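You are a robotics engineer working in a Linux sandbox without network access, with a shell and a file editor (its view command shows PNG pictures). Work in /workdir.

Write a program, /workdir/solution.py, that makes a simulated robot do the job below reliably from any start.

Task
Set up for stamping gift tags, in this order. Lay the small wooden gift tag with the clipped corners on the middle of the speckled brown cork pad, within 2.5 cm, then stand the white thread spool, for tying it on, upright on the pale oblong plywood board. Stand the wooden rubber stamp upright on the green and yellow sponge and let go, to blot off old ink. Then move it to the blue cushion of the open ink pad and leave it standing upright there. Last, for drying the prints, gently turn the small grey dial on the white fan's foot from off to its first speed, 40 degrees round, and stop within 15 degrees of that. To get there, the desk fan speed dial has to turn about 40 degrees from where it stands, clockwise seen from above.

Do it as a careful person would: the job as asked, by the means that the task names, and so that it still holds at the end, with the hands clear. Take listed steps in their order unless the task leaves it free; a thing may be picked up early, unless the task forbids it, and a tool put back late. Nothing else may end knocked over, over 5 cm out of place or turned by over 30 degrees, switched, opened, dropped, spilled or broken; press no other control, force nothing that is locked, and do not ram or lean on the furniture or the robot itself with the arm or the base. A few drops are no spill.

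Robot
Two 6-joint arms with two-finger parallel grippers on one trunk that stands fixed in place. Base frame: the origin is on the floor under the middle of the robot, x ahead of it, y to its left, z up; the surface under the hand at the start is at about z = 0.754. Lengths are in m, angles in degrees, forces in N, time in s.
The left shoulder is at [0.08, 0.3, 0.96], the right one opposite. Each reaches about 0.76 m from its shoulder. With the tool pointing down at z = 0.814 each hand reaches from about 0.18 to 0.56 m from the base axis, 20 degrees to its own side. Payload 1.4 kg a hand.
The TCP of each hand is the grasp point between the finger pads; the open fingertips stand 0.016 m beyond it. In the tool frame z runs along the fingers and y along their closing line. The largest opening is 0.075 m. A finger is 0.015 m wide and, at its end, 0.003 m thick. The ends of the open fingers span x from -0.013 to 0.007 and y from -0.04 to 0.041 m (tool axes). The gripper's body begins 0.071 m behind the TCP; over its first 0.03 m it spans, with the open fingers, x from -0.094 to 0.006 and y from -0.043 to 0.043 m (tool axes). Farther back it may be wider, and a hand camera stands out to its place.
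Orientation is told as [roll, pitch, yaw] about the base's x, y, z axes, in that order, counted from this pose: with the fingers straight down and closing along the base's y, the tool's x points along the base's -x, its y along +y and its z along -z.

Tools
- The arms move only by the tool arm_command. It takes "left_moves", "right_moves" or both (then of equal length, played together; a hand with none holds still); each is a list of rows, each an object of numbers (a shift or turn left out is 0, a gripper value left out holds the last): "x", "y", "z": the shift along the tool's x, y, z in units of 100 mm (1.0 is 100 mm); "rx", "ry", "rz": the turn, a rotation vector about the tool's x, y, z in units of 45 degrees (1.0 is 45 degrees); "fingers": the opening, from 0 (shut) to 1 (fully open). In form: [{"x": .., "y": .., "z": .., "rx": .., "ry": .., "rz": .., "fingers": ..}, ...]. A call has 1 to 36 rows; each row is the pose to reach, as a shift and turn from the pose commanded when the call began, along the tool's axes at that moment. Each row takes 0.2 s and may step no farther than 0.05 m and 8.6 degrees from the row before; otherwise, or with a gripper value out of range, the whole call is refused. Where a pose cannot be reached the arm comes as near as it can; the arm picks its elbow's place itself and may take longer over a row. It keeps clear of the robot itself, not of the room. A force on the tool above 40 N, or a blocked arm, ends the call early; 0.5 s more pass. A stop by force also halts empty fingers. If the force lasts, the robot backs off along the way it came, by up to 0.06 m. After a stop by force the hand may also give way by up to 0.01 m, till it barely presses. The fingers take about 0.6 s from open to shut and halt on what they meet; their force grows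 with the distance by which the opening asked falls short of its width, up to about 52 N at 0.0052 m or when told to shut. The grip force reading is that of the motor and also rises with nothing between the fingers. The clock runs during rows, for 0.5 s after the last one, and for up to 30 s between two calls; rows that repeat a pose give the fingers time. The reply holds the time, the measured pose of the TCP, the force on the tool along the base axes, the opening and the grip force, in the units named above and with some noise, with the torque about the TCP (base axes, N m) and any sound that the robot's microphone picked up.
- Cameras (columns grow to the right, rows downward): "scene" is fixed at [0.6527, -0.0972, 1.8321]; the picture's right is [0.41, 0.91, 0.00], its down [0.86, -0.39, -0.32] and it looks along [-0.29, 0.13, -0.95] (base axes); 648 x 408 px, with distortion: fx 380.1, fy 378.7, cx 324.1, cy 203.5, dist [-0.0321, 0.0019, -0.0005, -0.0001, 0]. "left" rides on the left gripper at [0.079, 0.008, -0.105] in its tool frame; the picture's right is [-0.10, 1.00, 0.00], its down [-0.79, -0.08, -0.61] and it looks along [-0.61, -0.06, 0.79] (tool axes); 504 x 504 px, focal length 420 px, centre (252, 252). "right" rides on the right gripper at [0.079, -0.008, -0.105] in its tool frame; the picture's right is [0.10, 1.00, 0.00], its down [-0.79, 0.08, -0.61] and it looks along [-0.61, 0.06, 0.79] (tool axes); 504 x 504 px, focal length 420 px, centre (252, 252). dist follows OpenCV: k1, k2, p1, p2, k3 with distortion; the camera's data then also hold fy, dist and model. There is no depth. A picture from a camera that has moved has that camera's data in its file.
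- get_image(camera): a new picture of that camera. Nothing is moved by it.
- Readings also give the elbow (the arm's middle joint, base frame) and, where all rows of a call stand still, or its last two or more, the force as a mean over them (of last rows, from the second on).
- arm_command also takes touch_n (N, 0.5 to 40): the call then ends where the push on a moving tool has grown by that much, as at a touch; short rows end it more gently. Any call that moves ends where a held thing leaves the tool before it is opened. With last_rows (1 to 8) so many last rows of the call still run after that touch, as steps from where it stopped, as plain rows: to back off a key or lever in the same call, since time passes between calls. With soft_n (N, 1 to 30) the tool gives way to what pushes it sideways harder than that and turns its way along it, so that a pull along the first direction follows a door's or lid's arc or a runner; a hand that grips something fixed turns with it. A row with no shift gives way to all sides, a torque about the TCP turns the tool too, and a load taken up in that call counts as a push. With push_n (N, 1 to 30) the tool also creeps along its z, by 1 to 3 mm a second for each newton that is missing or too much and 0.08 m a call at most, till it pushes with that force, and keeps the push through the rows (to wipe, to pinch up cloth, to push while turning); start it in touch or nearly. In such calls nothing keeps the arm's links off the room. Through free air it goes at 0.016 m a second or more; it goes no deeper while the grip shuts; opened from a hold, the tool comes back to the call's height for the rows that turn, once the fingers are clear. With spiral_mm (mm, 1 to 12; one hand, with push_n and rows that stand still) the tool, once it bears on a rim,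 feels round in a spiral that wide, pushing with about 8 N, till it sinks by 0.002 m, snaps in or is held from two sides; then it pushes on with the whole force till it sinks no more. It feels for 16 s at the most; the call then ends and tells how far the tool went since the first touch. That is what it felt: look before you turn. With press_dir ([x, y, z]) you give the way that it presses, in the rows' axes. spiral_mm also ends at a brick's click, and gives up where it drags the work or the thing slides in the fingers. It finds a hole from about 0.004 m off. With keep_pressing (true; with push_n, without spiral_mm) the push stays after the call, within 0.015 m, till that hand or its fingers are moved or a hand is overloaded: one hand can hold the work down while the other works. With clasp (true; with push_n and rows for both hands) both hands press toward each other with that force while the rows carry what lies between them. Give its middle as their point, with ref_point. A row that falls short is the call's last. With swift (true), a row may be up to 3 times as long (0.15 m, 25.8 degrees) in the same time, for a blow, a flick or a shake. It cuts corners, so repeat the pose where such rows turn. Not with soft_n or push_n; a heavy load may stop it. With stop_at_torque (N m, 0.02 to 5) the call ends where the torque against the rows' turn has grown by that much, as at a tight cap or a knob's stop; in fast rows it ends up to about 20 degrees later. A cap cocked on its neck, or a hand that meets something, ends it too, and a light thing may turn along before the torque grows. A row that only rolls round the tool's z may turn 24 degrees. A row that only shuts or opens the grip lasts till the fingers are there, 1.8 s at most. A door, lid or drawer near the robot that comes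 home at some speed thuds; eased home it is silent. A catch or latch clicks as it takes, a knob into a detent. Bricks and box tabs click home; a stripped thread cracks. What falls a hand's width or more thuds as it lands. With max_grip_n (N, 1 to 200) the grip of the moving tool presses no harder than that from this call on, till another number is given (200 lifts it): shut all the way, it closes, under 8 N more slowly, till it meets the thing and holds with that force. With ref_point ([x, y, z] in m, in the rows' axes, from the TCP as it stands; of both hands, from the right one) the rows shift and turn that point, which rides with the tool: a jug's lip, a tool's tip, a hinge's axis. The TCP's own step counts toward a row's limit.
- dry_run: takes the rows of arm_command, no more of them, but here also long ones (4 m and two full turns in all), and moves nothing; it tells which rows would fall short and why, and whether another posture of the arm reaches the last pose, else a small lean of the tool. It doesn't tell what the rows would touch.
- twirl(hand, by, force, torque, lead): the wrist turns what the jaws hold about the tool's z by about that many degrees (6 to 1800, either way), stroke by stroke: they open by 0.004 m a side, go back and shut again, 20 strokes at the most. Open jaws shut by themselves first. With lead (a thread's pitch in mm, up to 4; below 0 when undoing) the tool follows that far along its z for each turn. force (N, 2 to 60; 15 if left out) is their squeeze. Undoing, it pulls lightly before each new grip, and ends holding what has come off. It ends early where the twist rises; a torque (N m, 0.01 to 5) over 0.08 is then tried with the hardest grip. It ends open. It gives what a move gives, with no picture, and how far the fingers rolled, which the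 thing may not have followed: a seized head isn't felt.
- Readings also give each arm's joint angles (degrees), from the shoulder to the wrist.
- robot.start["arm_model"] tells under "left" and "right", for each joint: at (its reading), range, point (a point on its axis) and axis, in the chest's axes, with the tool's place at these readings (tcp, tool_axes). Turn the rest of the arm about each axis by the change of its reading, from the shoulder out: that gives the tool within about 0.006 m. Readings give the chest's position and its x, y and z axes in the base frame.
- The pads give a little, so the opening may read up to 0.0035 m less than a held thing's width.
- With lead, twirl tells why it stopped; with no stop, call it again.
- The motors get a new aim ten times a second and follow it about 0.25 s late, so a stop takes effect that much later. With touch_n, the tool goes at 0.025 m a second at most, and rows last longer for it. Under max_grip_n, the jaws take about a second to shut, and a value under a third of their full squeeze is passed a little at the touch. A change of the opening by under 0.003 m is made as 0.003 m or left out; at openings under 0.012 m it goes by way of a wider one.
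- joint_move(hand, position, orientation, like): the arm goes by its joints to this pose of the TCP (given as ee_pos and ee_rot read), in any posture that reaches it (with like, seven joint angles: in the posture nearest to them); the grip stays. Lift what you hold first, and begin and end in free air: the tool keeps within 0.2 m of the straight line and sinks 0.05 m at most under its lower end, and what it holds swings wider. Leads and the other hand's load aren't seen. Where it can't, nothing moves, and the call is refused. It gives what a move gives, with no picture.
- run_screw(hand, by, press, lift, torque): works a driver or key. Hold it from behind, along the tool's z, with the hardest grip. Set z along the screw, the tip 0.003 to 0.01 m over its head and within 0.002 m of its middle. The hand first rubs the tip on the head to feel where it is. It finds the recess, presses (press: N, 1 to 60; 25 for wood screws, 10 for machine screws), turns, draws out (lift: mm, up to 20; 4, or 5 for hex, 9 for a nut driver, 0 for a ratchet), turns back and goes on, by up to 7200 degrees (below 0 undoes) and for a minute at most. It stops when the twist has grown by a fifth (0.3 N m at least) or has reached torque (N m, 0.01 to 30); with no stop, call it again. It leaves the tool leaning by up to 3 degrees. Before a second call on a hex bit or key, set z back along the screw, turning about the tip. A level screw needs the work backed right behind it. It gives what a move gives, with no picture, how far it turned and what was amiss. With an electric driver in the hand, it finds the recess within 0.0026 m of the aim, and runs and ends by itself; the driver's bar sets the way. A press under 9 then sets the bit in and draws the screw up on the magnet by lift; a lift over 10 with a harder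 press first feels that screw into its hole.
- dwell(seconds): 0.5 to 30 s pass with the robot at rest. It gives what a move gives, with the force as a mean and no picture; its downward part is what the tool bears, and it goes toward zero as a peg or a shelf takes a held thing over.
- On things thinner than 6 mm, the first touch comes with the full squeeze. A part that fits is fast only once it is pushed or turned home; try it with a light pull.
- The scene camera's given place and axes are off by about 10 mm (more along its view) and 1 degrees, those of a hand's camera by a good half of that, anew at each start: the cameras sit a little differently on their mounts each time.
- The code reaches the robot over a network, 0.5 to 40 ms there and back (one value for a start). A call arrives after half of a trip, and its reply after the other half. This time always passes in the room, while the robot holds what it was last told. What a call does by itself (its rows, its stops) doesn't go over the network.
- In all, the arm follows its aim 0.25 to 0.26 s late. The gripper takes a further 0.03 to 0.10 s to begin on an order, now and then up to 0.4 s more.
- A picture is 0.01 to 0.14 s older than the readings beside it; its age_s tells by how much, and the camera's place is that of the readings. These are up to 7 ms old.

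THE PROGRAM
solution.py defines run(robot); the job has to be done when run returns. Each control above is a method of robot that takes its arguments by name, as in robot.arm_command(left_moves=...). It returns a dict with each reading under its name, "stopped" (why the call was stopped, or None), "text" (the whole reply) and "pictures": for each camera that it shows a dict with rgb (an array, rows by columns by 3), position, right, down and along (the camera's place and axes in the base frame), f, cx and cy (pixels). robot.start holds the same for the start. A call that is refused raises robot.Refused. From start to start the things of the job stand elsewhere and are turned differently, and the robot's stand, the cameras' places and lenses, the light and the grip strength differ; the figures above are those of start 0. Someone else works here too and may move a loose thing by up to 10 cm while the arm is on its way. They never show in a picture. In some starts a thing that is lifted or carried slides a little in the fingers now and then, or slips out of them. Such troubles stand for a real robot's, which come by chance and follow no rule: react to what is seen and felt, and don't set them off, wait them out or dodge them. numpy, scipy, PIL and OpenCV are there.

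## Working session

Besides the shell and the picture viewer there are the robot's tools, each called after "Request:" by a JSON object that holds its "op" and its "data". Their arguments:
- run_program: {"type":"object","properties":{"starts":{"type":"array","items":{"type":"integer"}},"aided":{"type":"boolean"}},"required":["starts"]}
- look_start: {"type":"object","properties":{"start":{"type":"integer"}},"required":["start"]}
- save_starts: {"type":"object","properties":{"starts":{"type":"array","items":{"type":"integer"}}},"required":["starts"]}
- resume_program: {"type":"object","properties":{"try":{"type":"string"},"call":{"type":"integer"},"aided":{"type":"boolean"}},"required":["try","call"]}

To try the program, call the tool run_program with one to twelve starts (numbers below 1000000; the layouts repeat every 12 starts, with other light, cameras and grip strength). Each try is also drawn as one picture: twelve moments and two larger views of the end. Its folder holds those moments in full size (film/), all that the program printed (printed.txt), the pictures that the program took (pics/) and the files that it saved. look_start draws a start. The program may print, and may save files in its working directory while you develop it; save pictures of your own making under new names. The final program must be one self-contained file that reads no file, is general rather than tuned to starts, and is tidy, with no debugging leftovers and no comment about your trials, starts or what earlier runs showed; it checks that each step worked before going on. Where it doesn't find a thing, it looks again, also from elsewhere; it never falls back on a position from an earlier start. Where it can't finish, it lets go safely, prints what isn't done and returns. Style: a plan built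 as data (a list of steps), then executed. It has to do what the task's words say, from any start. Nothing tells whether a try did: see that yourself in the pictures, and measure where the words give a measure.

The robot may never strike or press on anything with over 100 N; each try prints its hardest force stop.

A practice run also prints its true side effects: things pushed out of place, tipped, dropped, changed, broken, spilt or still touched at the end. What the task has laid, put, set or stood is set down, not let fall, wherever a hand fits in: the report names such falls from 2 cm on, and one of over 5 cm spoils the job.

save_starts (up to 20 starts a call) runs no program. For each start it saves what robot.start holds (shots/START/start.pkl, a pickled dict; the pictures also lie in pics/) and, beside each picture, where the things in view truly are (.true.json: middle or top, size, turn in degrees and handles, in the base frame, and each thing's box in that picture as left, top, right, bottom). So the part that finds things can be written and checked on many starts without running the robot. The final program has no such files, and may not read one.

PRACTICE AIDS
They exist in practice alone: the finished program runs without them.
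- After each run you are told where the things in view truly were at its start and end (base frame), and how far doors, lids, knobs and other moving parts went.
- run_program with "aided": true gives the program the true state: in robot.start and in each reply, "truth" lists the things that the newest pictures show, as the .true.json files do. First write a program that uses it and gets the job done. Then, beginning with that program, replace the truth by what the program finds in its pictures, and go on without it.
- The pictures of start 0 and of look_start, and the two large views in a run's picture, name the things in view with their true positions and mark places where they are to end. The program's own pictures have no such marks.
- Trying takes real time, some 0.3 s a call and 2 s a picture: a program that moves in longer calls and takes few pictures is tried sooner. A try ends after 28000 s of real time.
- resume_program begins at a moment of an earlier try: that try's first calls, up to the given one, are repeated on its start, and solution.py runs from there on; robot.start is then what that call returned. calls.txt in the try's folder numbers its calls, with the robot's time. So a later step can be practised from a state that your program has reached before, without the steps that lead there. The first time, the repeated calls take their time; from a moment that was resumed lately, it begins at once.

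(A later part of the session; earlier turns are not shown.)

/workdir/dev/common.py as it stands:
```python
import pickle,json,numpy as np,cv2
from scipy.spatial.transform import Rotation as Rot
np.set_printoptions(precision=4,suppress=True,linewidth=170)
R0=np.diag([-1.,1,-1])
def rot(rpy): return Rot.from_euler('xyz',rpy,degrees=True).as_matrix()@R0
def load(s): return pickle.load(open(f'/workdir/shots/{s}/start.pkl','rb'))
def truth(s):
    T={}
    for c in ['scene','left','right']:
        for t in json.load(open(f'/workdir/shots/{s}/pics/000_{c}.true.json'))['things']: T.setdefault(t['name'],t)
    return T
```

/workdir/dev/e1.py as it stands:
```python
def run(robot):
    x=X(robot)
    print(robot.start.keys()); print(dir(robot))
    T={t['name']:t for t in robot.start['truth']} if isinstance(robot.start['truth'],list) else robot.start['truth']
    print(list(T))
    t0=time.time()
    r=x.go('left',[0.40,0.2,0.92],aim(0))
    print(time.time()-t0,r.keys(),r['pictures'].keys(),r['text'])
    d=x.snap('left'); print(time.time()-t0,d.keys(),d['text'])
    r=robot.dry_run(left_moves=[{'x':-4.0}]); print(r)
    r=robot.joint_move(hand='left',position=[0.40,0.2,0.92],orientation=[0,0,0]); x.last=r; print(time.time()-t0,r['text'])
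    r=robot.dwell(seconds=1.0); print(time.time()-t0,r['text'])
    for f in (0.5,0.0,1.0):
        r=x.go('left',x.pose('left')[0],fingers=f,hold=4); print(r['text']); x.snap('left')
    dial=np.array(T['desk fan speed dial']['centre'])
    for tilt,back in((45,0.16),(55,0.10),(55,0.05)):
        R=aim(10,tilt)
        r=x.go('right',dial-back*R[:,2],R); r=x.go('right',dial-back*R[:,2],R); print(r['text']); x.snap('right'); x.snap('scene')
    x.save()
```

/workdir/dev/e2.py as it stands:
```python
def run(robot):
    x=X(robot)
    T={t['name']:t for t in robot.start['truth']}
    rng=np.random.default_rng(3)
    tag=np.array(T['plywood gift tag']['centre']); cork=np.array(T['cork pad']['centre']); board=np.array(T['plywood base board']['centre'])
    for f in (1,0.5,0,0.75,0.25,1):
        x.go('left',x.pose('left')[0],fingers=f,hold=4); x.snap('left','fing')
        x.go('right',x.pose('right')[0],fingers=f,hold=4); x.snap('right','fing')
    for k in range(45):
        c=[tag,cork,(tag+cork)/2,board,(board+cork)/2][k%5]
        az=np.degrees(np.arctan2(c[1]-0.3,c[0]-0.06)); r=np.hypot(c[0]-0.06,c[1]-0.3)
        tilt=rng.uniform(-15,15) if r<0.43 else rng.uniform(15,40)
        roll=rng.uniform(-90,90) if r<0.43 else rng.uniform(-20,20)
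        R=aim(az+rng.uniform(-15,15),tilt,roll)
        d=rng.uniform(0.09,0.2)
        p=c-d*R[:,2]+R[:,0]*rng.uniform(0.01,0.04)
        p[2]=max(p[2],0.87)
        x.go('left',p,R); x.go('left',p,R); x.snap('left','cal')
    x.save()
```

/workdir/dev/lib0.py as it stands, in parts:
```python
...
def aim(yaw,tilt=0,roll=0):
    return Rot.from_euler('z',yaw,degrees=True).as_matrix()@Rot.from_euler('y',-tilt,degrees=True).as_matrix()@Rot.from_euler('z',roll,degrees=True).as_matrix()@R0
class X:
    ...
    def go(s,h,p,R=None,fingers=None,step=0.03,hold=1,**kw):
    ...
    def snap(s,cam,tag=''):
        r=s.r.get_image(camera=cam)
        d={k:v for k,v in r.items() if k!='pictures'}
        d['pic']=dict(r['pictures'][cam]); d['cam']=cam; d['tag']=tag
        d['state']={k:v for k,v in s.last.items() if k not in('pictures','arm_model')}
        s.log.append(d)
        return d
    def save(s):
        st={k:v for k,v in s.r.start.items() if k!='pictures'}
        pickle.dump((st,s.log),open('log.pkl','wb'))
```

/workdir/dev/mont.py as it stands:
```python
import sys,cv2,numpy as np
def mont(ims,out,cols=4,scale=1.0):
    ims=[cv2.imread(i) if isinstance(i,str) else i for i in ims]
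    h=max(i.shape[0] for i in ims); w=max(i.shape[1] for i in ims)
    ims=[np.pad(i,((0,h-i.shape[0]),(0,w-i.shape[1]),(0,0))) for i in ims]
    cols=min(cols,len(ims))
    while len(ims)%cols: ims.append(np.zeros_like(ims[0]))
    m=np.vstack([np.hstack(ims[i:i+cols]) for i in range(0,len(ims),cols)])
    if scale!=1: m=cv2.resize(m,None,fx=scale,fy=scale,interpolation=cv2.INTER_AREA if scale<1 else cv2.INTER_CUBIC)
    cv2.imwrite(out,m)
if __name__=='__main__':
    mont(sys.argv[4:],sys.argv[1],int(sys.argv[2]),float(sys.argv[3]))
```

```bash
cd /workdir; cat > dev/fit.py <<'E'
from common import *
from scipy.optimize import least_squares
from scipy.ndimage import map_coordinates
def box(l,w,z0,z1): return np.array([[a*l/2,b*w/2,z] for a in(-1,1) for b in(-1,1) for z in (z0,z1)])
def tagm(cl=0.016,cw=0.016):
    P=[(0.05,-0.03),(0.05,0.03),(-0.05+cl,0.03),(-0.05,0.03-cw),(-0.05,-0.03+cw),(-0.05+cl,-0.03)]
    return np.array([[*p,z] for p in P for z in (0,0.004)])
def place(V,q):
    c,s=np.cos(q[3]),np.sin(q[3])
    return V@np.array([[c,s,0],[-s,c,0],[0,0,1]])+q[:3]
def proj(P,C,t,f=419.6):
    q=(P-t)@C
    return q[:,:2]/q[:,2:]*f+251.5
def feat(rgb):
    a=cv2.GaussianBlur(rgb.astype(np.float32),(0,0),0.7)
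    return a
def samples(V,uv,step=5):
    h=cv2.convexHull(uv.astype(np.float32),returnPoints=False).ravel()
    out=[];c=uv[h].mean(0)
    for i,j in zip(h,np.roll(h,-1)):
        L=np.linalg.norm(uv[j]-uv[i]); n=int(min(L,600)/step)
        if n<1: continue
        for a in (np.arange(n)+.5)/n:
            if min(a,1-a)*L>3: out.append((i,j,a))
    return np.array(out)
def edges(img,V,q,C,t,rng):
    W=place(V,q)
    if ((W-t)@C[:,2]).min()<0.03: return None
    uv=proj(W,C,t); S=samples(V,uv)
    if len(S)==0: return None
    i,j,a=S[:,0].astype(int),S[:,1].astype(int),S[:,2:]
    M=V[i]*(1-a)+V[j]*a
    p=proj(place(M,q),C,t); d=uv[j]-uv[i]; n=np.c_[d[:,1],-d[:,0]]/np.linalg.norm(d,axis=1)[:,None]
    n*=np.sign(((p-uv.mean(0))*n).sum(1))[:,None]
    ok=(p>4).all(1)&(p<499).all(1)
    M,p,n,i,j=M[ok],p[ok],n[ok],i[ok],j[ok]
    if len(M)==0: return None
    ts=np.arange(-rng-4,rng+4.01,0.5)
    X=p[:,None]+ts[None,:,None]*n[:,None]
    col=np.stack([map_coordinates(img[...,k],[X[...,1],X[...,0]],order=1,mode='constant',cval=0) for k in range(3)],-1)
    g=(col[...,1]-0.5*col[...,2])/(col[...,0]+5)
    res=[]
    for k in range(len(M)):
        dg=g[k,:-12]-g[k,12:]
        R=col[k,:,0]; good=(R[:-12]>85)&(R[12:]>85)&(col[k,12:,1]<0.58*R[12:])
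        dg=dg*good
        m=dg.argmax()
        if dg[m]<0.15: continue
        gg=col[k,m:m+13]; u=gg[0]-gg[-1]; pr=(gg-gg[-1])@u/(u@u)
        e=ts[m]+ (np.clip(pr,0,1).sum()-0.5)*0.5
        res.append((k,e))
    if not res: return None
    k=np.array([r[0] for r in res]); e=np.array([r[1] for r in res])
    return M[k],p[k]+e[:,None]*n[k],n[k],i[k],j[k]
def camfit(img,things,C,t,rngs=(40,25,12,6,3,3)):
    x=np.zeros(6)
    def pose(x): return Rot.from_rotvec(x[:3]).as_matrix()@C,t+x[3:]
    for rg in rngs:
        Cc,tc=pose(x)
        E=[(q,edges(img,V,q,Cc,tc,rg)) for V,q in things]; 
        E2=[(place(e[0],q),e[1],e[2]) for q,e in E if e is not None]
        if not E2: return None
        W,U,N=[np.vstack(a) for a in zip(*E2)]
        def r(x): return np.r_[((proj(W,*pose(x))-U)*N).sum(1),x[:3]/0.05*rg/3,x[3:]/0.015*rg/3]
        s=least_squares(r,x,loss='soft_l1',f_scale=rg/6); x=s.x
    return *pose(x),E,np.median(np.abs(s.fun[:-6])),len(W),np.sqrt(np.diag(np.linalg.inv(s.jac.T@s.jac)))
if __name__=='__main__':
    import sys
    from mont import mont
    for s in (1,5,7):
        st,log=pickle.load(open(f'../runs/003_start{s}/log.pkl','rb'))
        T={t['name']:t for t in st['truth']}
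        def q(n): return np.r_[T[n]['centre'][:2],0.76,np.radians(T[n]['yaw'])]
        things=[(tagm(),q('plywood gift tag')),(box(.09,.07,0,.018),q('cork pad')),(box(.13,.09,0,.009),q('plywood base board'))]
        out=[];ims=[]
        for d in log:
            if d['tag']!='cal': continue
            p=d['pic']; C=np.array([p['right'],p['down'],p['along']]).T; t=p['position']
            u,_,v=np.linalg.svd(C); C=u@v
            f=camfit(feat(p['rgb']),things,C,t)
            if f is None: continue
            Cc,tc,E,med,n,sd=f
            R=rot(d['state']['left_ee_rot'])
            w=Rot.from_matrix(Cc@C.T).as_rotvec(degrees=True)
            if s==1: print(np.round(d['state']['left_joint angles']),w.round(1),(R.T@w).round(1),((tc-t)*1000).round(1),round(med,2),n)
            out.append(dict(C=C,t=t,Cc=Cc,tc=tc,E=E,med=med,n=n,sd=sd,state=d['state']))
            im=p['rgb'][...,::-1].copy()
            for V,qq in things:
                W=place(V,qq)
                if ((W-tc)@Cc[:,2]).min()>0.03: cv2.polylines(im,[cv2.convexHull(proj(W,Cc,tc).astype(np.int32))],True,(255,0,0))
            ims.append(im)
        pickle.dump((st,out),open(f'cal{s}.pkl','wb'))
        mont(ims[:12],f'../v/cal{s}.png',4,0.75)
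E
cd dev; python3 fit.py
```

```text
[ 22.  49.   0.  53.  88.  88. -29.] [ 0.7 -2.8 -1.7] [-2.9 -1.1  1.5] [ -5.8 -13.9  -7.1] 0.23 134
[ 10.  36.   0.  67.  79.  90. -13.] [ 1.2 -3.  -1.8] [-2.3 -2.3  1.7] [ -4.3 -13.7  -6. ] 0.38 196
[17. 34.  0. 75. 75. 90.  1.] [ 1.2 -3.1 -1.4] [-2.1 -2.7  1.3] [ -5.1 -15.   -7.4] 0.35 181
[  2.  21.   0. 108.  12.  95.  -3.] [ 1.3 -3.4 -0.2] [-1.2 -3.3  0.8] [ -1.2 -11.4  -0.5] 0.07 103
[ 2. 29.  0. 91. 45. 88. 12.] [ 0.8 -3.1 -1.3] [ 0.1 -3.1  1.6] [-0.8 -7.2 -3.2] 0.29 143
[25. 30.  0. 91. 56. 90.  3.] [-1.7 -7.8 -2.4] [-1.2 -7.9  2.4] [-19.   -4.5 -22.4] 0.52 140
[ 12.  34.   0.  65.  85.  90. -66.] [ 1.2 -2.4 -1.7] [-2.7  0.7  1.6] [ -4.7 -11.2   1.2] 0.46 165
[ 19.  24.   0.  85.  67.  91. -27.] [ 1.3 -3.2 -1.3] [-3.1 -1.3  1.4] [ -7.  -15.2  -2.7] 0.25 146
[  2.  20.   0. 104.  20.  95.  12.] [ 1.3 -3.5 -0.4] [-0.1 -3.6  0.9] [ -0.  -10.6  -0.8] 0.1 104
[ -5.   3.   0. 123.  22.  79.  -2.] [ 1.2 -2.9 -1. ] [-0.4 -2.7  1.9] [-0.6 -3.6  2.6] 0.32 111
[ 26.  32.   0.  86.  64.  90. -57.] [ 0.4 -4.2 -1.4] [-4.2 -0.1  1.4] [-14.7 -11.1  -3.3] 0.27 124
[ 9. 44.  0. 56. 86. 91.  8.] [ 1.5 -3.3 -1.7] [-1.7 -3.3  1.5] [ -4.3 -14.1  -9. ] 0.39 220
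[16. 44.  0. 61. 86. 89. 51.] [ 0.3 -3.9 -1.7] [ 1.8 -3.5  1.5] [ -3.9  -7.3 -12.1] 0.34 214
[-3. 41.  0. 58. 62. 86.  2.] [ 1.7 -3.6 -0.7] [-1.1 -3.7  1.5] [ -2.7 -11.6  -6.1] 0.1 109
[  5.   8.   0. 115.  28.  95.  28.] [ 0.6 -3.2 -0.8] [ 1.2 -3.1  0.8] [ 2.  -4.2  0.8] 0.32 94
[ 27.  36.   0.  80.  67.  91. -82.] [ 0.8 -4.  -1.5] [-3.6  2.1  1.3] [-14.6 -10.6   2.1] 0.19 126
[ 15.  43.   0.  59.  88.  91. -49.] [ 1.4 -3.4 -2. ] [-3.9 -0.1  1.5] [ -9.3 -15.3  -1.4] 0.43 147
[ 21.  20.   0.  91.  62.  90. -46.] [ 1.8 -5.5 -0.6] [-5.7 -0.5  1. ] [-21.1 -16.7  -1.2] 0.4 116
[ 1. 26.  0. 96. 25. 92. -2.] [ 1.3 -3.5 -0.6] [-0.9 -3.5  1.1] [ -1.6 -10.9  -2.4] 0.06 113
[  0.  16.   0. 110.  27.  84.  -9.] [ 1.1 -3.3 -0.7] [-1.2 -3.   1.5] [-1.  -8.2 -1.5] 0.34 135
[24. 38.  0. 74. 69. 90. 14.] [ 0.4 -5.9 -1.4] [-1.4 -5.7  1.4] [-15.4 -12.5 -14.3] 0.11 114
[ 11.  28.   0.  87.  64.  90. -44.] [ 1.3 -2.8 -1.6] [-3.1 -0.6  1.6] [ -6.9 -11.8   0.1] 0.49 173
[ 18.  14.   0. 110.  44.  89. -23.] [ 1.4 -3.4 -1.1] [-3.  -1.8  1.6] [ -7.8 -13.2  -1.2] 0.4 167
[ 2. 51.  0. 50. 63. 94. 16.] [ 1.2 -3.6 -0.9] [ 0.  -3.8  1. ] [ -2.1 -11.   -7. ] 0.1 120
[  8.  -3.   0. 136.   9.  98.  23.] [ 0.6 -3.1 -0.5] [ 0.8 -3.   0.7] [ 0.2 -5.9  4.7] 0.25 117
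[26. 46.  0. 65. 77. 91. -7.] [-2.3 -7.6 -2.8] [-2.6 -7.6  2.6] [-22.9  -1.1 -20. ] 0.71 133
[ 8. 39.  0. 78. 69. 90. 23.] [ 0.7 -3.4 -1.9] [ 0.  -3.5  1.8] [-4.4 -8.5 -9.2] 0.31 270
[16. 36.  0. 81. 66. 91. 24.] [ 0.5 -3.6 -1.5] [-0.1 -3.7  1.3] [ -5.1 -10.   -9.8] 0.43 247
[-1. 39.  0. 77. 38. 87.  1.] [ 1.5 -3.5 -0.6] [-1.  -3.5  1.4] [ -1.8 -11.1  -3.7] 0.09 129
[  3.  25.   0.  97.  37.  87. -21.] [ 0.8 -3.3 -0.7] [-1.8 -2.8  1.1] [-3.3 -7.6 -3.4] 0.31 149
[24. 29.  0. 88. 63. 90. 66.] [-0.3 -3.8 -1.7] [ 2.8 -2.6  1.8] [-4.7 -6.7 -5.5] 0.22 183
[  6.   9.   0. 110.  49.  87.  76.] [ 0.7 -3.3 -1.4] [ 2.9 -1.4  1.8] [-0.9 -2.7  1.4] 0.4 155
[15. 42.  0. 58. 88. 89. 21.] [ 0.9 -3.6 -1.4] [-0.7 -3.7  1.2] [ -4.8 -13.  -10.8] 0.4 210
[ -4.  35.   0.  87.  31.  82. -35.] [ 2.2 -2.7  0. ] [-3.  -1.2  1.3] [ -5.9 -13.6   3.2] 0.11 117
[  2.  24.   0. 101.  34.  89.   3.] [ 0.6 -2.8 -1. ] [-0.1 -2.8  1.3] [-1.4 -4.8 -0.2] 0.46 141
[ 25.  40.   0.  67.  78.  90. -15.] [-0.4 -7.  -2.2] [-4.4 -5.5  2. ] [-23.6 -11.2 -16.2] 0.31 123
[ 11.  26.   0.  79.  75.  90. -61.] [ 1.2 -2.7 -1.8] [-2.9  0.3  1.8] [ -5.6 -10.7   1.4] 0.56 163
[ 18.   3.   0. 113.  50.  89. -93.] [ 1.8 -3.8 -1.1] [-2.9  2.7  1.9] [-12.5  -9.9   8.5] 0.46 122
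[ 3. 31.  0. 87. 35. 97. 20.] [ 1.1 -3.6 -0.7] [ 0.5 -3.7  0.8] [-0.4 -9.9 -3.3] 0.1 109
[  1.   9.   0. 116.  25.  86.  -0.] [ 0.7 -2.7 -1.4] [-0.  -2.6  1.8] [-1.2 -3.2  3.7] 0.48 127
[ 24.  18.   0. 100.  54.  88. -19.] [ 0.6 -6.  -1.1] [-4.4 -4.   1.7] [-17.8 -13.7 -10.5] 0.19 117
[ 8. 23.  0. 96. 57. 90. 22.] [ 0.7 -3.3 -1.8] [ 0.3 -3.3  1.9] [-3.3 -7.8 -5. ] 0.28 235
[10. 42.  0. 58. 88. 91. 57.] [ 0.5 -3.4 -1.6] [ 2.  -2.9  1.4] [-1.2 -6.4 -7.9] 0.32 163
[-1. 55.  0. 48. 58. 89. 12.] [ 1.5 -3.4 -0.8] [-0.4 -3.6  1.2] [ -1.5 -10.8  -5.8] 0.08 145
[  4.   6.   0. 123.  20.  90. -14.] [ 0.9 -3.1 -0.7] [-1.3 -2.8  1.2] [-1.8 -6.8  0.6] 0.3 144
```

View /workdir/v/cal1.png

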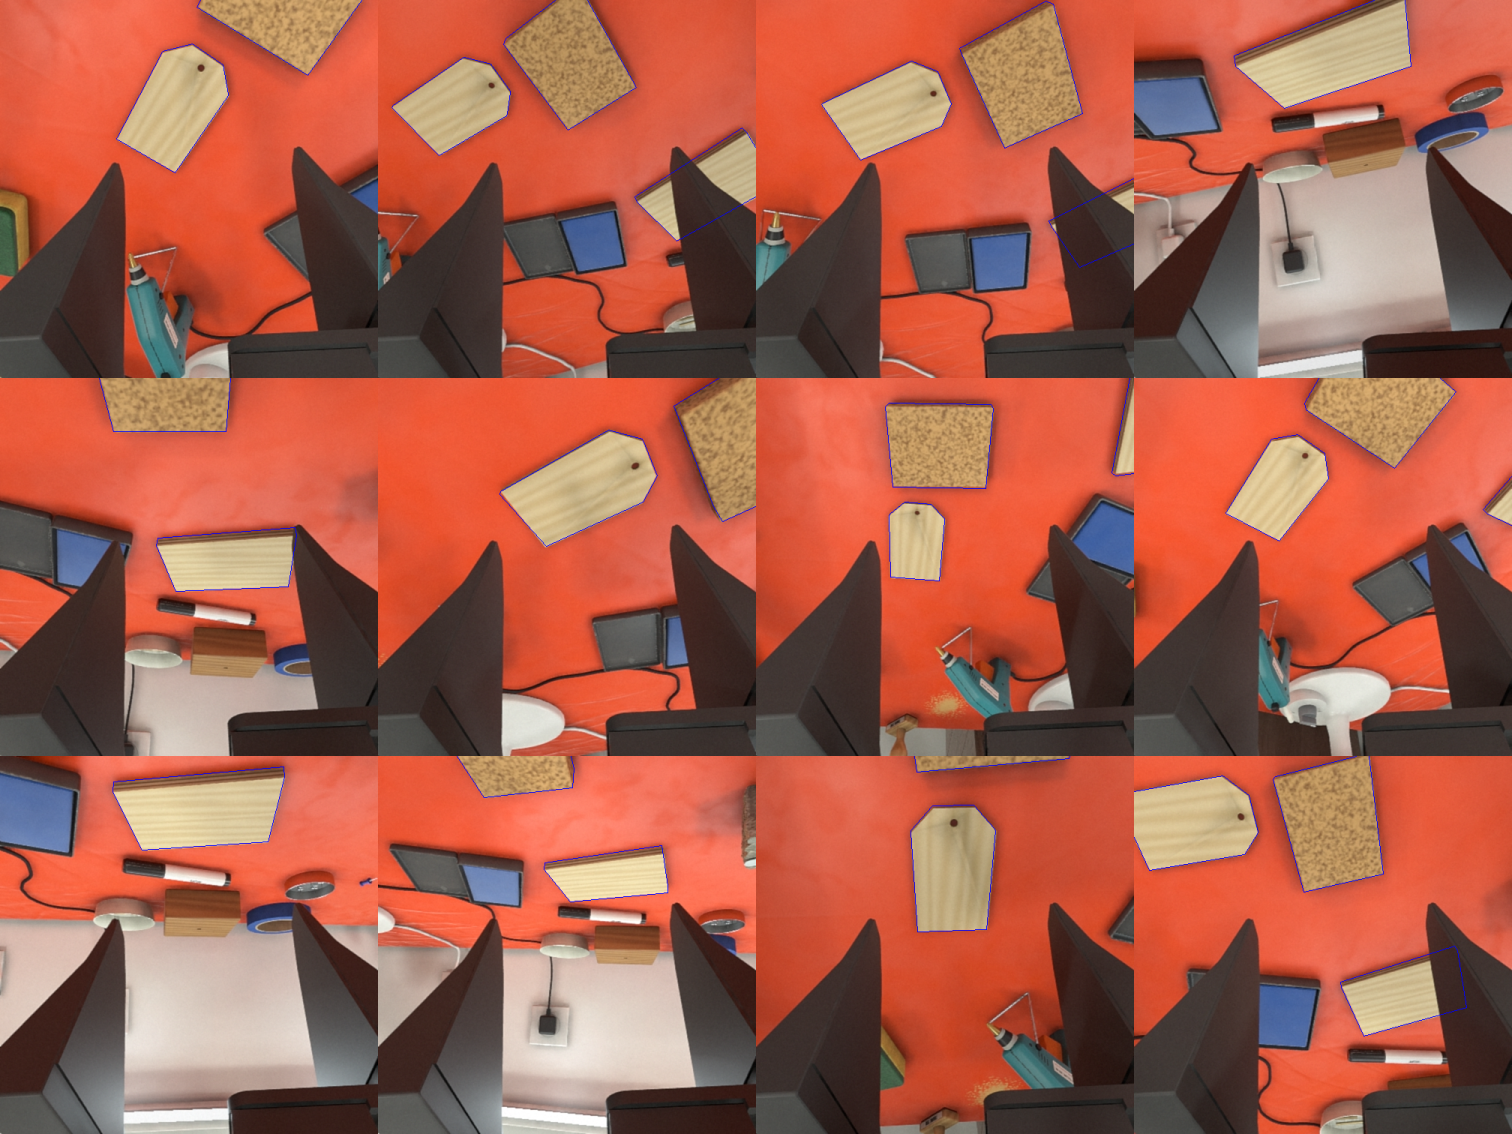

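```bash
cd /workdir/dev; cat > bundle.py <<'E'
from fit import *
import sys
def fk(m,dq):
    R=np.eye(3); t=np.zeros(3); ax=[];pt=[]
    for k in (0,1,3,4,5,6):
        a=np.array(m['axis'][k]); a=a/np.linalg.norm(a); p=np.array(m['point'][k])+[0,0,0.96]
        ax.append(R@a); pt.append(R@p+t)
        Q=Rot.from_rotvec(a*np.radians(dq[k]-m['at'][k])).as_matrix()
        t=R@(p-Q@p)+t; R=R@Q
    return R@np.array(m['tool_axes']).T, R@(np.array(m['tcp'])+[0,0,0.96])+t, np.array(ax), np.array(pt)
def grav(ax,pt,tcp,R):
    # rough gravity torques
    ms=[(1.2,(pt[1]+pt[2])/2,1),(1.0,(pt[2]+pt[3])/2,2),(0.45,pt[4],3),(0.4,pt[5],4),(0.7,tcp-0.11*R[:,2]-0.03*R[:,0],5)]
    return np.array([sum(ax[j]@np.cross(c-pt[j],[0,0,-9.81*m]) for m,c,k in ms if k>=j) for j in range(6)])
for s in (1,5,7):
    st,out=pickle.load(open(f'cal{s}.pkl','rb')); m=st['arm_model']['left']
    for o in out:
        R,t,ax,pt=fk(m,o['state']['left_joint angles']); o['ax']=ax;o['pt']=pt; o['g']=grav(ax,pt,t,R)
        o['fkerr']=np.linalg.norm(t-o['state']['left_ee_pos'])
    print('fk err',np.max([o['fkerr'] for o in out]))
    def cam(o,x):
        dq=x[:6]+x[12:18]*o['g']
        C,t=o['C'],o['t']
        t=t+C@x[9:12]; C=C@Rot.from_rotvec(x[6:9]).as_matrix()
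        for j in range(5,-1,-1):
            Q=Rot.from_rotvec(o['ax'][j]*dq[j]).as_matrix(); C=Q@C; t=Q@(t-o['pt'][j])+o['pt'][j]
        return C,t
    def models(x):
        V=tagm(0.016+x[30],0.016+x[31])*[1+x[32],1+x[33],1]
        return [V,box(.09+x[34],.07+x[35],0,.018),box(.13+x[36],.09+x[37],0,.009)]
    V0=models(np.zeros(40))
    def res(x,per=False):
        rs=[]; Vs=models(x)
        for o in out:
            C,t=cam(o,x); ro=[]
            for k,(q,e) in enumerate(o['E']):
                if e is None: continue
                M,U,N,i,j=e
                a=(np.linalg.norm(M-V0[k][i],axis=1)/np.linalg.norm(V0[k][j]-V0[k][i],axis=1))[:,None]
                W=place(Vs[k][i]*(1-a)+Vs[k][j]*a,q+x[18+4*k:22+4*k])
                ro.append(((proj(W,C,t,419.6*(1+x[38]))-U)*N).sum(1))
            rs.append(np.concatenate(ro))
        if per: return rs
        return np.r_[np.concatenate(rs),x/sig*3]
    for mode in ('off','off+grav'):
        sig=np.r_[[.05]*6,[.015]*3,[.01]*3,[1e-6 if mode=='off' else 0.02]*6,[.0003,.0003,.0001,.005]*3,.003,.003,.02,.02,[.0005]*4,.02,1]
        r=least_squares(res,np.zeros(40),loss='soft_l1',f_scale=1,x_scale=sig,max_nfev=15); x=r.x
        print(s,mode,'med',np.median(np.abs(r.fun[:-40])).round(2),'p90',np.percentile(np.abs(r.fun[:-40]),90).round(2))
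        print('  off',np.degrees(x[:6]).round(2),'mount',np.degrees(x[6:9]).round(2),(x[9:12]*1000).round(1),'grav deg/Nm',np.degrees(x[12:18]).round(2))
        print('  obj',(x[18:30]*1000).round(1),'dims',x[30:39])
    print(' per',np.array([np.sqrt(np.mean(np.clip(a,-10,10)**2)) for a in res(x,True)]).round(1))
    print(' g mean',np.mean([o['g'] for o in out],0),np.std([o['g'] for o in out],0))
E
time python3 bundle.py
```

```text
fk err 0.0008215524843710665
1 off med 0.68 p90 1.96
  off [ 0.66 -1.04  0.67 -3.92  1.3  -0.88] mount [-0.45 -0.15  0.01] [-7.3 -2.7  3.4] grav deg/Nm [-0.  0. -0. -0.  0.  0.]
  obj [15.1 -2.1  1.4 -0.3 15.4  0.2 -0.2  0.6 19.8  1.7  2.6 -5. ] dims [-0.0003  0.0001  0.0143  0.0109 -0.0002 -0.0004  0.0021  0.0039 -0.0065]
1 off+grav med 0.6 p90 1.89
  off [ 0.59 -3.42  2.43 -3.55  1.23 -0.97] mount [-0.09 -0.04 -0.  ] [-7.7 -3.4  7. ] grav deg/Nm [ 0.    0.16 -0.13  0.54  2.26  2.11]
  obj [ 7.8  1.4  1.2 -0.1  7.6  1.8  0.  -0.   7.8  2.1  0.3 -8.1] dims [-0.0002  0.     -0.003  -0.008  -0.0018 -0.0014 -0.0009 -0.0006 -0.0001]
 per [1.5 1.5 0.6 0.4 0.5 1.7 0.9 0.6 0.7 1.  0.5 0.8 1.1 0.4 1.3 0.8 1.5 0.8 0.9 0.7 0.7 0.8 0.8 1.5 1.9 1.  0.7 1.1 0.5 1.8 0.8 1.8 1.3 1.  1.7 2.5 0.8 1.3 0.7 0.9 0.5 0.9
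 1.3 1.7 1.3]
 g mean [ 0.      9.1087  5.2896  0.374  -0.0037 -0.0007] [0.     1.6204 0.3039 0.4083 0.0515 0.0084]
fk err 0.0006838609395821243
5 off med 0.75 p90 1.82
  off [-0.57  0.15  0.24 -1.03 -0.99  0.56] mount [-0.11  0.18 -0.04] [ 0.9 -1.1 -4.6] grav deg/Nm [ 0.  0.  0. -0. -0.  0.]
  obj [ 2.8 -1.6  1.3  2.2  2.6  0.1 -1.5  7.1  4.4 -0.1 -0.9 12. ] dims [-0.      0.0002  0.0014 -0.003  -0.0007 -0.0011  0.0002  0.0005 -0.0131]
5 off+grav med 0.71 p90 1.72
  off [-0.56 -1.64  0.59 -1.03 -1.    0.59] mount [0.07 0.18 0.01] [ 0.8 -1.9 -2.3] grav deg/Nm [-0.    0.09  0.09  0.2   0.89  8.35]
  obj [-0.  -0.2  1.9  1.7 -0.6  0.1 -0.2  6.3  0.1  0.  -0.  11. ] dims [ 0.      0.0002 -0.0058 -0.01   -0.0015 -0.0017 -0.0009 -0.0004 -0.0102]
 per [1.4 1.2 1.1 0.8 0.6 0.4 0.8 1.  1.  1.6 0.5 0.9 1.1 0.7 1.  0.9 1.3 0.8 1.  2.3 1.1 1.3 0.7 0.9 1.  0.7 1.2 0.8 0.6 1.2 0.9 1.4 0.8 1.1 1.6 0.6 2.  0.7 1.9 1.  0.8 1.2
 1.  1.5 1.8]
 g mean [ 0.      8.7102  5.2684  0.3761 -0.003  -0.0007] [0.     1.8708 0.2619 0.4069 0.0509 0.0083]
fk err 0.0007548802141767219
7 off med 0.7 p90 2.12
  off [ 1.34  0.7   0.16  2.61  1.29 -0.62] mount [ 0.36 -1.93  0.58] [ 2.9  1.5 -9.6] grav deg/Nm [ 0. -0.  0.  0. -0. -0.]
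  obj [-18.1  -3.9   3.   -7.3 -13.9  -4.2  -0.   -9.2 -13.8  -5.9  -0.   -7.1] dims [-0.0002 -0.0001 -0.0032 -0.0031 -0.0011 -0.0019 -0.0001 -0.     -0.0077]
7 off+grav med 0.81 p90 2.54
  off [ 0.59  3.11 -1.28  2.03  1.48 -1.67] mount [ 0.48 -1.61 -0.72] [ 2.2  2.6 -6.4] grav deg/Nm [-0.   -0.13 -0.04  0.19 -2.82 -0.51]
  obj [-4.5 -4.5  0.1  2.  -3.   1.8 -0.3  6.   0.1  2.3  0.1  8.3] dims [-0.0007 -0.0007  0.0184  0.0135 -0.0002 -0.0012  0.0044  0.002  -0.0297]
 per [2.3 1.7 1.6 0.9 0.6 1.  1.6 1.4 0.6 1.2 0.6 1.8 1.6 1.3 2.1 1.1 2.4 1.1 1.1 0.6 0.7 1.4 1.2 2.1 1.3 1.8 1.7 1.8 0.7 1.7 2.5 0.7 1.6 1.5 1.6 1.6 0.6 1.7 0.8 1.  1.2 1.2
 2.6 0.6 1.2]
 g mean [ 0.      8.8139  5.3964  0.5282 -0.0008 -0.0001] [0.     1.8867 0.2816 0.3813 0.0431 0.0085]
real	0m19.647s
user	0m27.834s
sys	0m0.064s
```

```bash
cd /workdir; cat > dev/e3.py <<'E'
def run(robot):
    x=X(robot)
    T={t['name']:t for t in robot.start['truth']}
    def pos(n): return np.array(T[n].get('centre',T[n].get('top')))
    def view(h,n,tilt,d,roll=0,daz=0,back=0.01):
        c=pos(n); by=0.3 if h=='left' else -0.3
        az=np.degrees(np.arctan2(c[1]-by,c[0]-0.06))
        R=aim(az+daz,tilt,roll); p=c-d*R[:,2]+R[:,0]*back
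        x.go(h,p,R); x.go(h,p,R); x.snap(h,n)
    def up(h):
        p,R=x.pose(h); x.go(h,[p[0],p[1],0.93])
    x.go('left',[0.25,0.55,0.93],aim(50)); x.go('right',[0.25,-0.55,0.93],aim(-50)); x.snap('scene','clear')
    x.go('right',[0.33,-0.15,0.95],aim(30,10))
    for f in (1,0.5,0,1):
        x.go('right',x.pose('right')[0],fingers=f,hold=4); x.snap('right','fing')
    view('right','sponge',0,0.15); view('right','sponge',20,0.12,40); view('right','sponge',40,0.15); up('right')
    view('right','rubber stamp',0,0.15); view('right','rubber stamp',0,0.08,60); view('right','rubber stamp',0,0.08,-60)
    view('right','rubber stamp',30,0.1); view('right','rubber stamp',0,0.12); up('right')
    view('right','desk fan speed dial',25,0.2,back=0.12); view('right','desk fan speed dial',35,0.17,back=0.05); view('right','desk fan speed dial',40,0.12,daz=25,back=0.03)
    view('right','desk fan speed dial',45,0.08,daz=25); view('right','desk fan speed dial',45,0.08,daz=-10); view('right','desk fan speed dial',45,0.17); up('right')
    x.go('right',[0.25,-0.55,0.93],aim(-50))
    x.go('left',[0.35,0.25,0.95],aim(0,10))
    for f in (1,0.5,0,1):
        x.go('left',x.pose('left')[0],fingers=f,hold=4); x.snap('left','fing')
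    view('left','thread spool',0,0.15); view('left','thread spool',0,0.06,60); view('left','thread spool',25,0.06,0,-20);up('left')
    view('left','plywood gift tag',0,0.13,0); view('left','plywood gift tag',0,0.06,-60); up('left')
    view('left','cork pad',0,0.12,0); view('left','plywood base board',30,0.15,0,back=0.03)
    view('left','ink',35,0.22,0,back=0.06); view('left','ink',50,0.17,0,back=0.0); up('left')
    view('left','sponge',20,0.15); view('left','sponge',50,0.18,back=-0.02); up('left')
    x.save()
E
cat dev/lib0.py dev/e3.py > solution.py
```

```text
(no output)
```

Request:
{"op": "run_program", "data": {"starts": [2,8,10], "aided": true}}

```text
start 2: the program ran to its end; ended at 114 s after 104 calls; force stops 0; side effects: none; picture: runs/004_start2/film.png
truly, at the start (base frame, m): plywood gift tag middle [0.454, 0.093, 0.762], turned -90.0 degrees; cork pad middle [0.413, 0.2, 0.769], turned 67.0 degrees; thread spool middle [0.264, 0.178, 0.781], turned 34.0 degrees; plywood base board middle [0.584, 0.312, 0.764], turned -16.0 degrees; rubber stamp middle [0.409, -0.193, 0.799], turned 100.0 degrees; sponge middle [0.276, 0.05, 0.776]; ink top [0.625, 0.116, 0.774], turned -3.0 degrees; desk fan speed dial middle [0.665, -0.18, 0.807], turned to 0.0 degrees (shut 0.0, open 120.0); ice-cream stick middle [0.519, 0.455, 0.806], turned -65.0 degrees; rough wood block middle [0.512, 0.478, 0.782], turned -77.0 degrees; hot glue gun middle [0.515, -0.054, 0.81], turned 142.0 degrees; glue gun trigger middle [0.521, -0.058, 0.799], slid to -0.0 (shut 0.0, open 0.012); ink pad middle [0.627, 0.152, 0.768], turned -3.0 degrees; desk fan vanes middle [0.693, -0.18, 1.025], turned to 0.0 degrees (shut 0.0, open 180.0);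 desk fan middle [0.735, -0.18, 0.959], turned -90.0 degrees; marker pen middle [0.745, 0.29, 0.769], turned -104.0 degrees
truly, at the end (base frame, m): plywood gift tag middle [0.454, 0.093, 0.762], turned -90.0 degrees; cork pad middle [0.413, 0.2, 0.769], turned 67.0 degrees; thread spool middle [0.264, 0.178, 0.781], turned 34.0 degrees; plywood base board middle [0.584, 0.312, 0.764], turned -16.0 degrees; rubber stamp middle [0.409, -0.193, 0.799], turned 100.0 degrees; sponge middle [0.276, 0.05, 0.776]; ink top [0.625, 0.116, 0.774], turned -3.0 degrees; desk fan speed dial middle [0.674, -0.193, 0.807], turned to 0.0 degrees (shut 0.0, open 120.0); hot glue gun middle [0.515, -0.054, 0.81], turned 142.0 degrees; glue gun trigger middle [0.521, -0.058, 0.799], slid to -0.0 (shut 0.0, open 0.012); art brush middle [0.68, -0.56, 0.865], turned -80.0 degrees; ink pad middle [0.627, 0.152, 0.768], turned -3.0 degrees
truly, parts that move: desk fan speed dial turns from 0 (shut) to 120 (open) degrees: 0 at the start, 0 to 0 on the way, 0 at the end; glue gun trigger slides from 0 (shut) to 12 (open) mm: -0 at the start, -0 to -0 on the way, -0 at the end; desk fan vanes turns from 0 (shut) to 180 (open) degrees: 0 at the start, 0 to 0.2 on the way, 0.1 at the end; glue gun switch slides from 0 (shut) to 8 (open) mm: 0 at the start, 0 to 0 on the way, 0 at the end

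start 8: the program ran to its end; ended at 115 s after 104 calls; force stops 0; side effects: none; picture: runs/004_start8/film.png
truly, at the start (base frame, m): plywood gift tag middle [0.431, 0.106, 0.762], turned -90.0 degrees; cork pad middle [0.418, 0.305, 0.769], turned 157.0 degrees; thread spool middle [0.365, 0.138, 0.781], turned 77.0 degrees; plywood base board middle [0.561, 0.315, 0.764], turned -179.0 degrees; rubber stamp middle [0.417, -0.249, 0.799], turned -57.0 degrees; sponge middle [0.237, -0.028, 0.776]; ink top [0.585, 0.157, 0.774], turned -111.0 degrees; desk fan speed dial middle [0.665, -0.18, 0.807], turned to 0.0 degrees (shut 0.0, open 120.0); rough wood block middle [0.512, 0.478, 0.782], turned -77.0 degrees; hot glue gun middle [0.515, -0.054, 0.81], turned 142.0 degrees; ink pad middle [0.619, 0.144, 0.768], turned -111.0 degrees; desk fan vanes middle [0.693, -0.18, 1.025], turned to 0.0 degrees (shut 0.0, open 180.0); desk fan middle [0.735, -0.18, 0.959], turned -90.0 degrees; marker pen middle [0.745, 0.29, 0.769], turned -104.0 degrees; art brush middle [0.68, -0.56, 0.865], turned -80.0 degrees; pin tin middle [0.775, 0.47, 0.768], turned -90.0 degrees
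truly, at the end (base frame, m): plywood gift tag middle [0.431, 0.106, 0.762], turned -90.0 degrees; cork pad middle [0.418, 0.305, 0.769], turned 157.0 degrees; thread spool middle [0.365, 0.138, 0.781], turned 77.0 degrees; plywood base board middle [0.561, 0.315, 0.764], turned -179.0 degrees; rubber stamp middle [0.417, -0.249, 0.799], turned -57.0 degrees; sponge middle [0.237, -0.028, 0.776]; ink top [0.585, 0.157, 0.774], turned -111.0 degrees; desk fan speed dial middle [0.669, -0.185, 0.807], turned to 0.0 degrees (shut 0.0, open 120.0); hot glue gun middle [0.515, -0.054, 0.81], turned 142.0 degrees; glue gun trigger middle [0.521, -0.058, 0.799], slid to -0.0 (shut 0.0, open 0.012); glue gun switch middle [0.535, -0.069, 0.862], slid to 0.0 (shut 0.0, open 0.008); art brush middle [0.68, -0.56, 0.865], turned -80.0 degrees
truly, parts that move: desk fan speed dial turns from 0 (shut) to 120 (open) degrees: 0 at the start, 0 to 0 on the way, 0 at the end; desk fan vanes turns from 0 (shut) to 180 (open) degrees: 0 at the start, 0 to 0.2 on the way, -0 at the end; glue gun switch slides from 0 (shut) to 8 (open) mm: 0 at the start, 0 to 0 on the way, 0 at the end; glue gun trigger slides from 0 (shut) to 12 (open) mm: -0 at the start, -0 to -0 on the way, -0 at the end

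start 10: the program ran to its end; ended at 116 s after 104 calls; force stops 0; side effects: none; picture: runs/004_start10/film.png
truly, at the start (base frame, m): plywood gift tag middle [0.507, 0.093, 0.762], turned -90.0 degrees; cork pad middle [0.478, 0.26, 0.769], turned 125.0 degrees; thread spool middle [0.28, 0.125, 0.781], turned 34.0 degrees; plywood base board middle [0.662, 0.262, 0.764], turned 160.0 degrees; rubber stamp middle [0.338, -0.194, 0.799], turned 85.0 degrees; sponge middle [0.307, -0.036, 0.776]; ink top [0.754, 0.079, 0.778], turned 71.0 degrees; desk fan speed dial middle [0.715, -0.23, 0.807], turned to 0.0 degrees (shut 0.0, open 120.0); rough wood block middle [0.562, 0.428, 0.782], turned -77.0 degrees; hot glue gun middle [0.563, -0.089, 0.81], turned 162.0 degrees; glue gun trigger middle [0.569, -0.091, 0.799], slid to -0.0 (shut 0.0, open 0.012); desk fan vanes middle [0.743, -0.23, 1.025], turned to 0.0 degrees (shut 0.0, open 180.0); desk fan middle [0.785, -0.23, 0.959], turned -90.0 degrees; ink pad middle [0.72, 0.09, 0.772], turned 71.0 degrees; marker pen middle [0.795, 0.24, 0.769], turned -104.0 degrees
truly, at the end (base frame, m): plywood gift tag middle [0.507, 0.093, 0.762], turned -90.0 degrees; cork pad middle [0.478, 0.26, 0.769], turned 125.0 degrees; thread spool middle [0.359, 0.085, 0.781], turned 34.0 degrees; plywood base board middle [0.662, 0.262, 0.764], turned 160.0 degrees; rubber stamp middle [0.338, -0.194, 0.799], turned 85.0 degrees; sponge middle [0.307, -0.036, 0.776]; ink top [0.754, 0.079, 0.778], turned 71.0 degrees; desk fan speed dial middle [0.716, -0.232, 0.807], turned to 0.0 degrees (shut 0.0, open 120.0); hot glue gun middle [0.563, -0.089, 0.81], turned 162.0 degrees; glue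 gun trigger middle [0.569, -0.091, 0.799], slid to -0.0 (shut 0.0, open 0.012); glue gun switch middle [0.586, -0.097, 0.862], slid to 0.0 (shut 0.0, open 0.008)
truly, parts that move: desk fan speed dial turns from 0 (shut) to 120 (open) degrees: 0 at the start, 0 to 0 on the way, 0 at the end; glue gun trigger slides from 0 (shut) to 12 (open) mm: -0 at the start, -0 to -0 on the way, -0 at the end; desk fan vanes turns from 0 (shut) to 180 (open) degrees: 0 at the start, -0.1 to 0 on the way, -0.1 at the end; glue gun switch slides from 0 (shut) to 8 (open) mm: 0 at the start, 0 to 0 on the way, 0 at the end
```

```bash
cd /workdir/dev; python3 -c "
from common import *
from mont import mont
st,log=pickle.load(open('../runs/004_start2/log.pkl','rb'))
ims=[]
for i,d in enumerate(log):
    h=d['cam']
    if h!='scene' and d['tag']!='fing':
        ims.append(d['pic']['rgb'][...,::-1].copy()); cv2.putText(ims[-1],str(i),(5,20),0,0.7,(255,255,255),2)
    if 'dial' in d['tag']: print(i,d['tag'],d['state'][h+'_ee_pos'],d['state'][h+'_ee_rot'],d['state'][h+'_wrist_force'],[t['centre'] for t in d['truth'] if 'dial' in t['name']])
print(len(ims))
mont(ims[:14],'../v/a.png',5,0.75); mont(ims[14:],'../v/b.png',4,0.9)
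"
```

```text
13 desk fan speed dial [0.4751, -0.217, 0.9384] [0.1, -25.1, 11.1] [4.4, 1.8, 0.7] [[0.665, -0.18, 0.807]]
14 desk fan speed dial [0.5274, -0.207, 0.9145] [0.2, -34.6, 11.1] [-0.1, 0.4, 1.1] [[0.665, -0.18, 0.807]]
15 desk fan speed dial [0.5838, -0.2395, 0.8787] [0.3, -39.6, 36.0] [-6.6, 0.0, -1.2] [[0.665, -0.18, 0.807]]
16 desk fan speed dial [0.6178, -0.2242, 0.86] [-0.8, -45.5, 35.3] [-2.5, -3.7, 3.9] [[0.675, -0.192, 0.811]]
17 desk fan speed dial [0.5978, -0.179, 0.8529] [0.1, -44.6, 1.6] [3.9, 1.8, -2.8] [[0.674, -0.193, 0.807]]
18 desk fan speed dial [0.5393, -0.2051, 0.9201] [-0.2, -44.9, 11.3] [5.3, 1.4, -0.8] [[0.674, -0.193, 0.807]]
25
```

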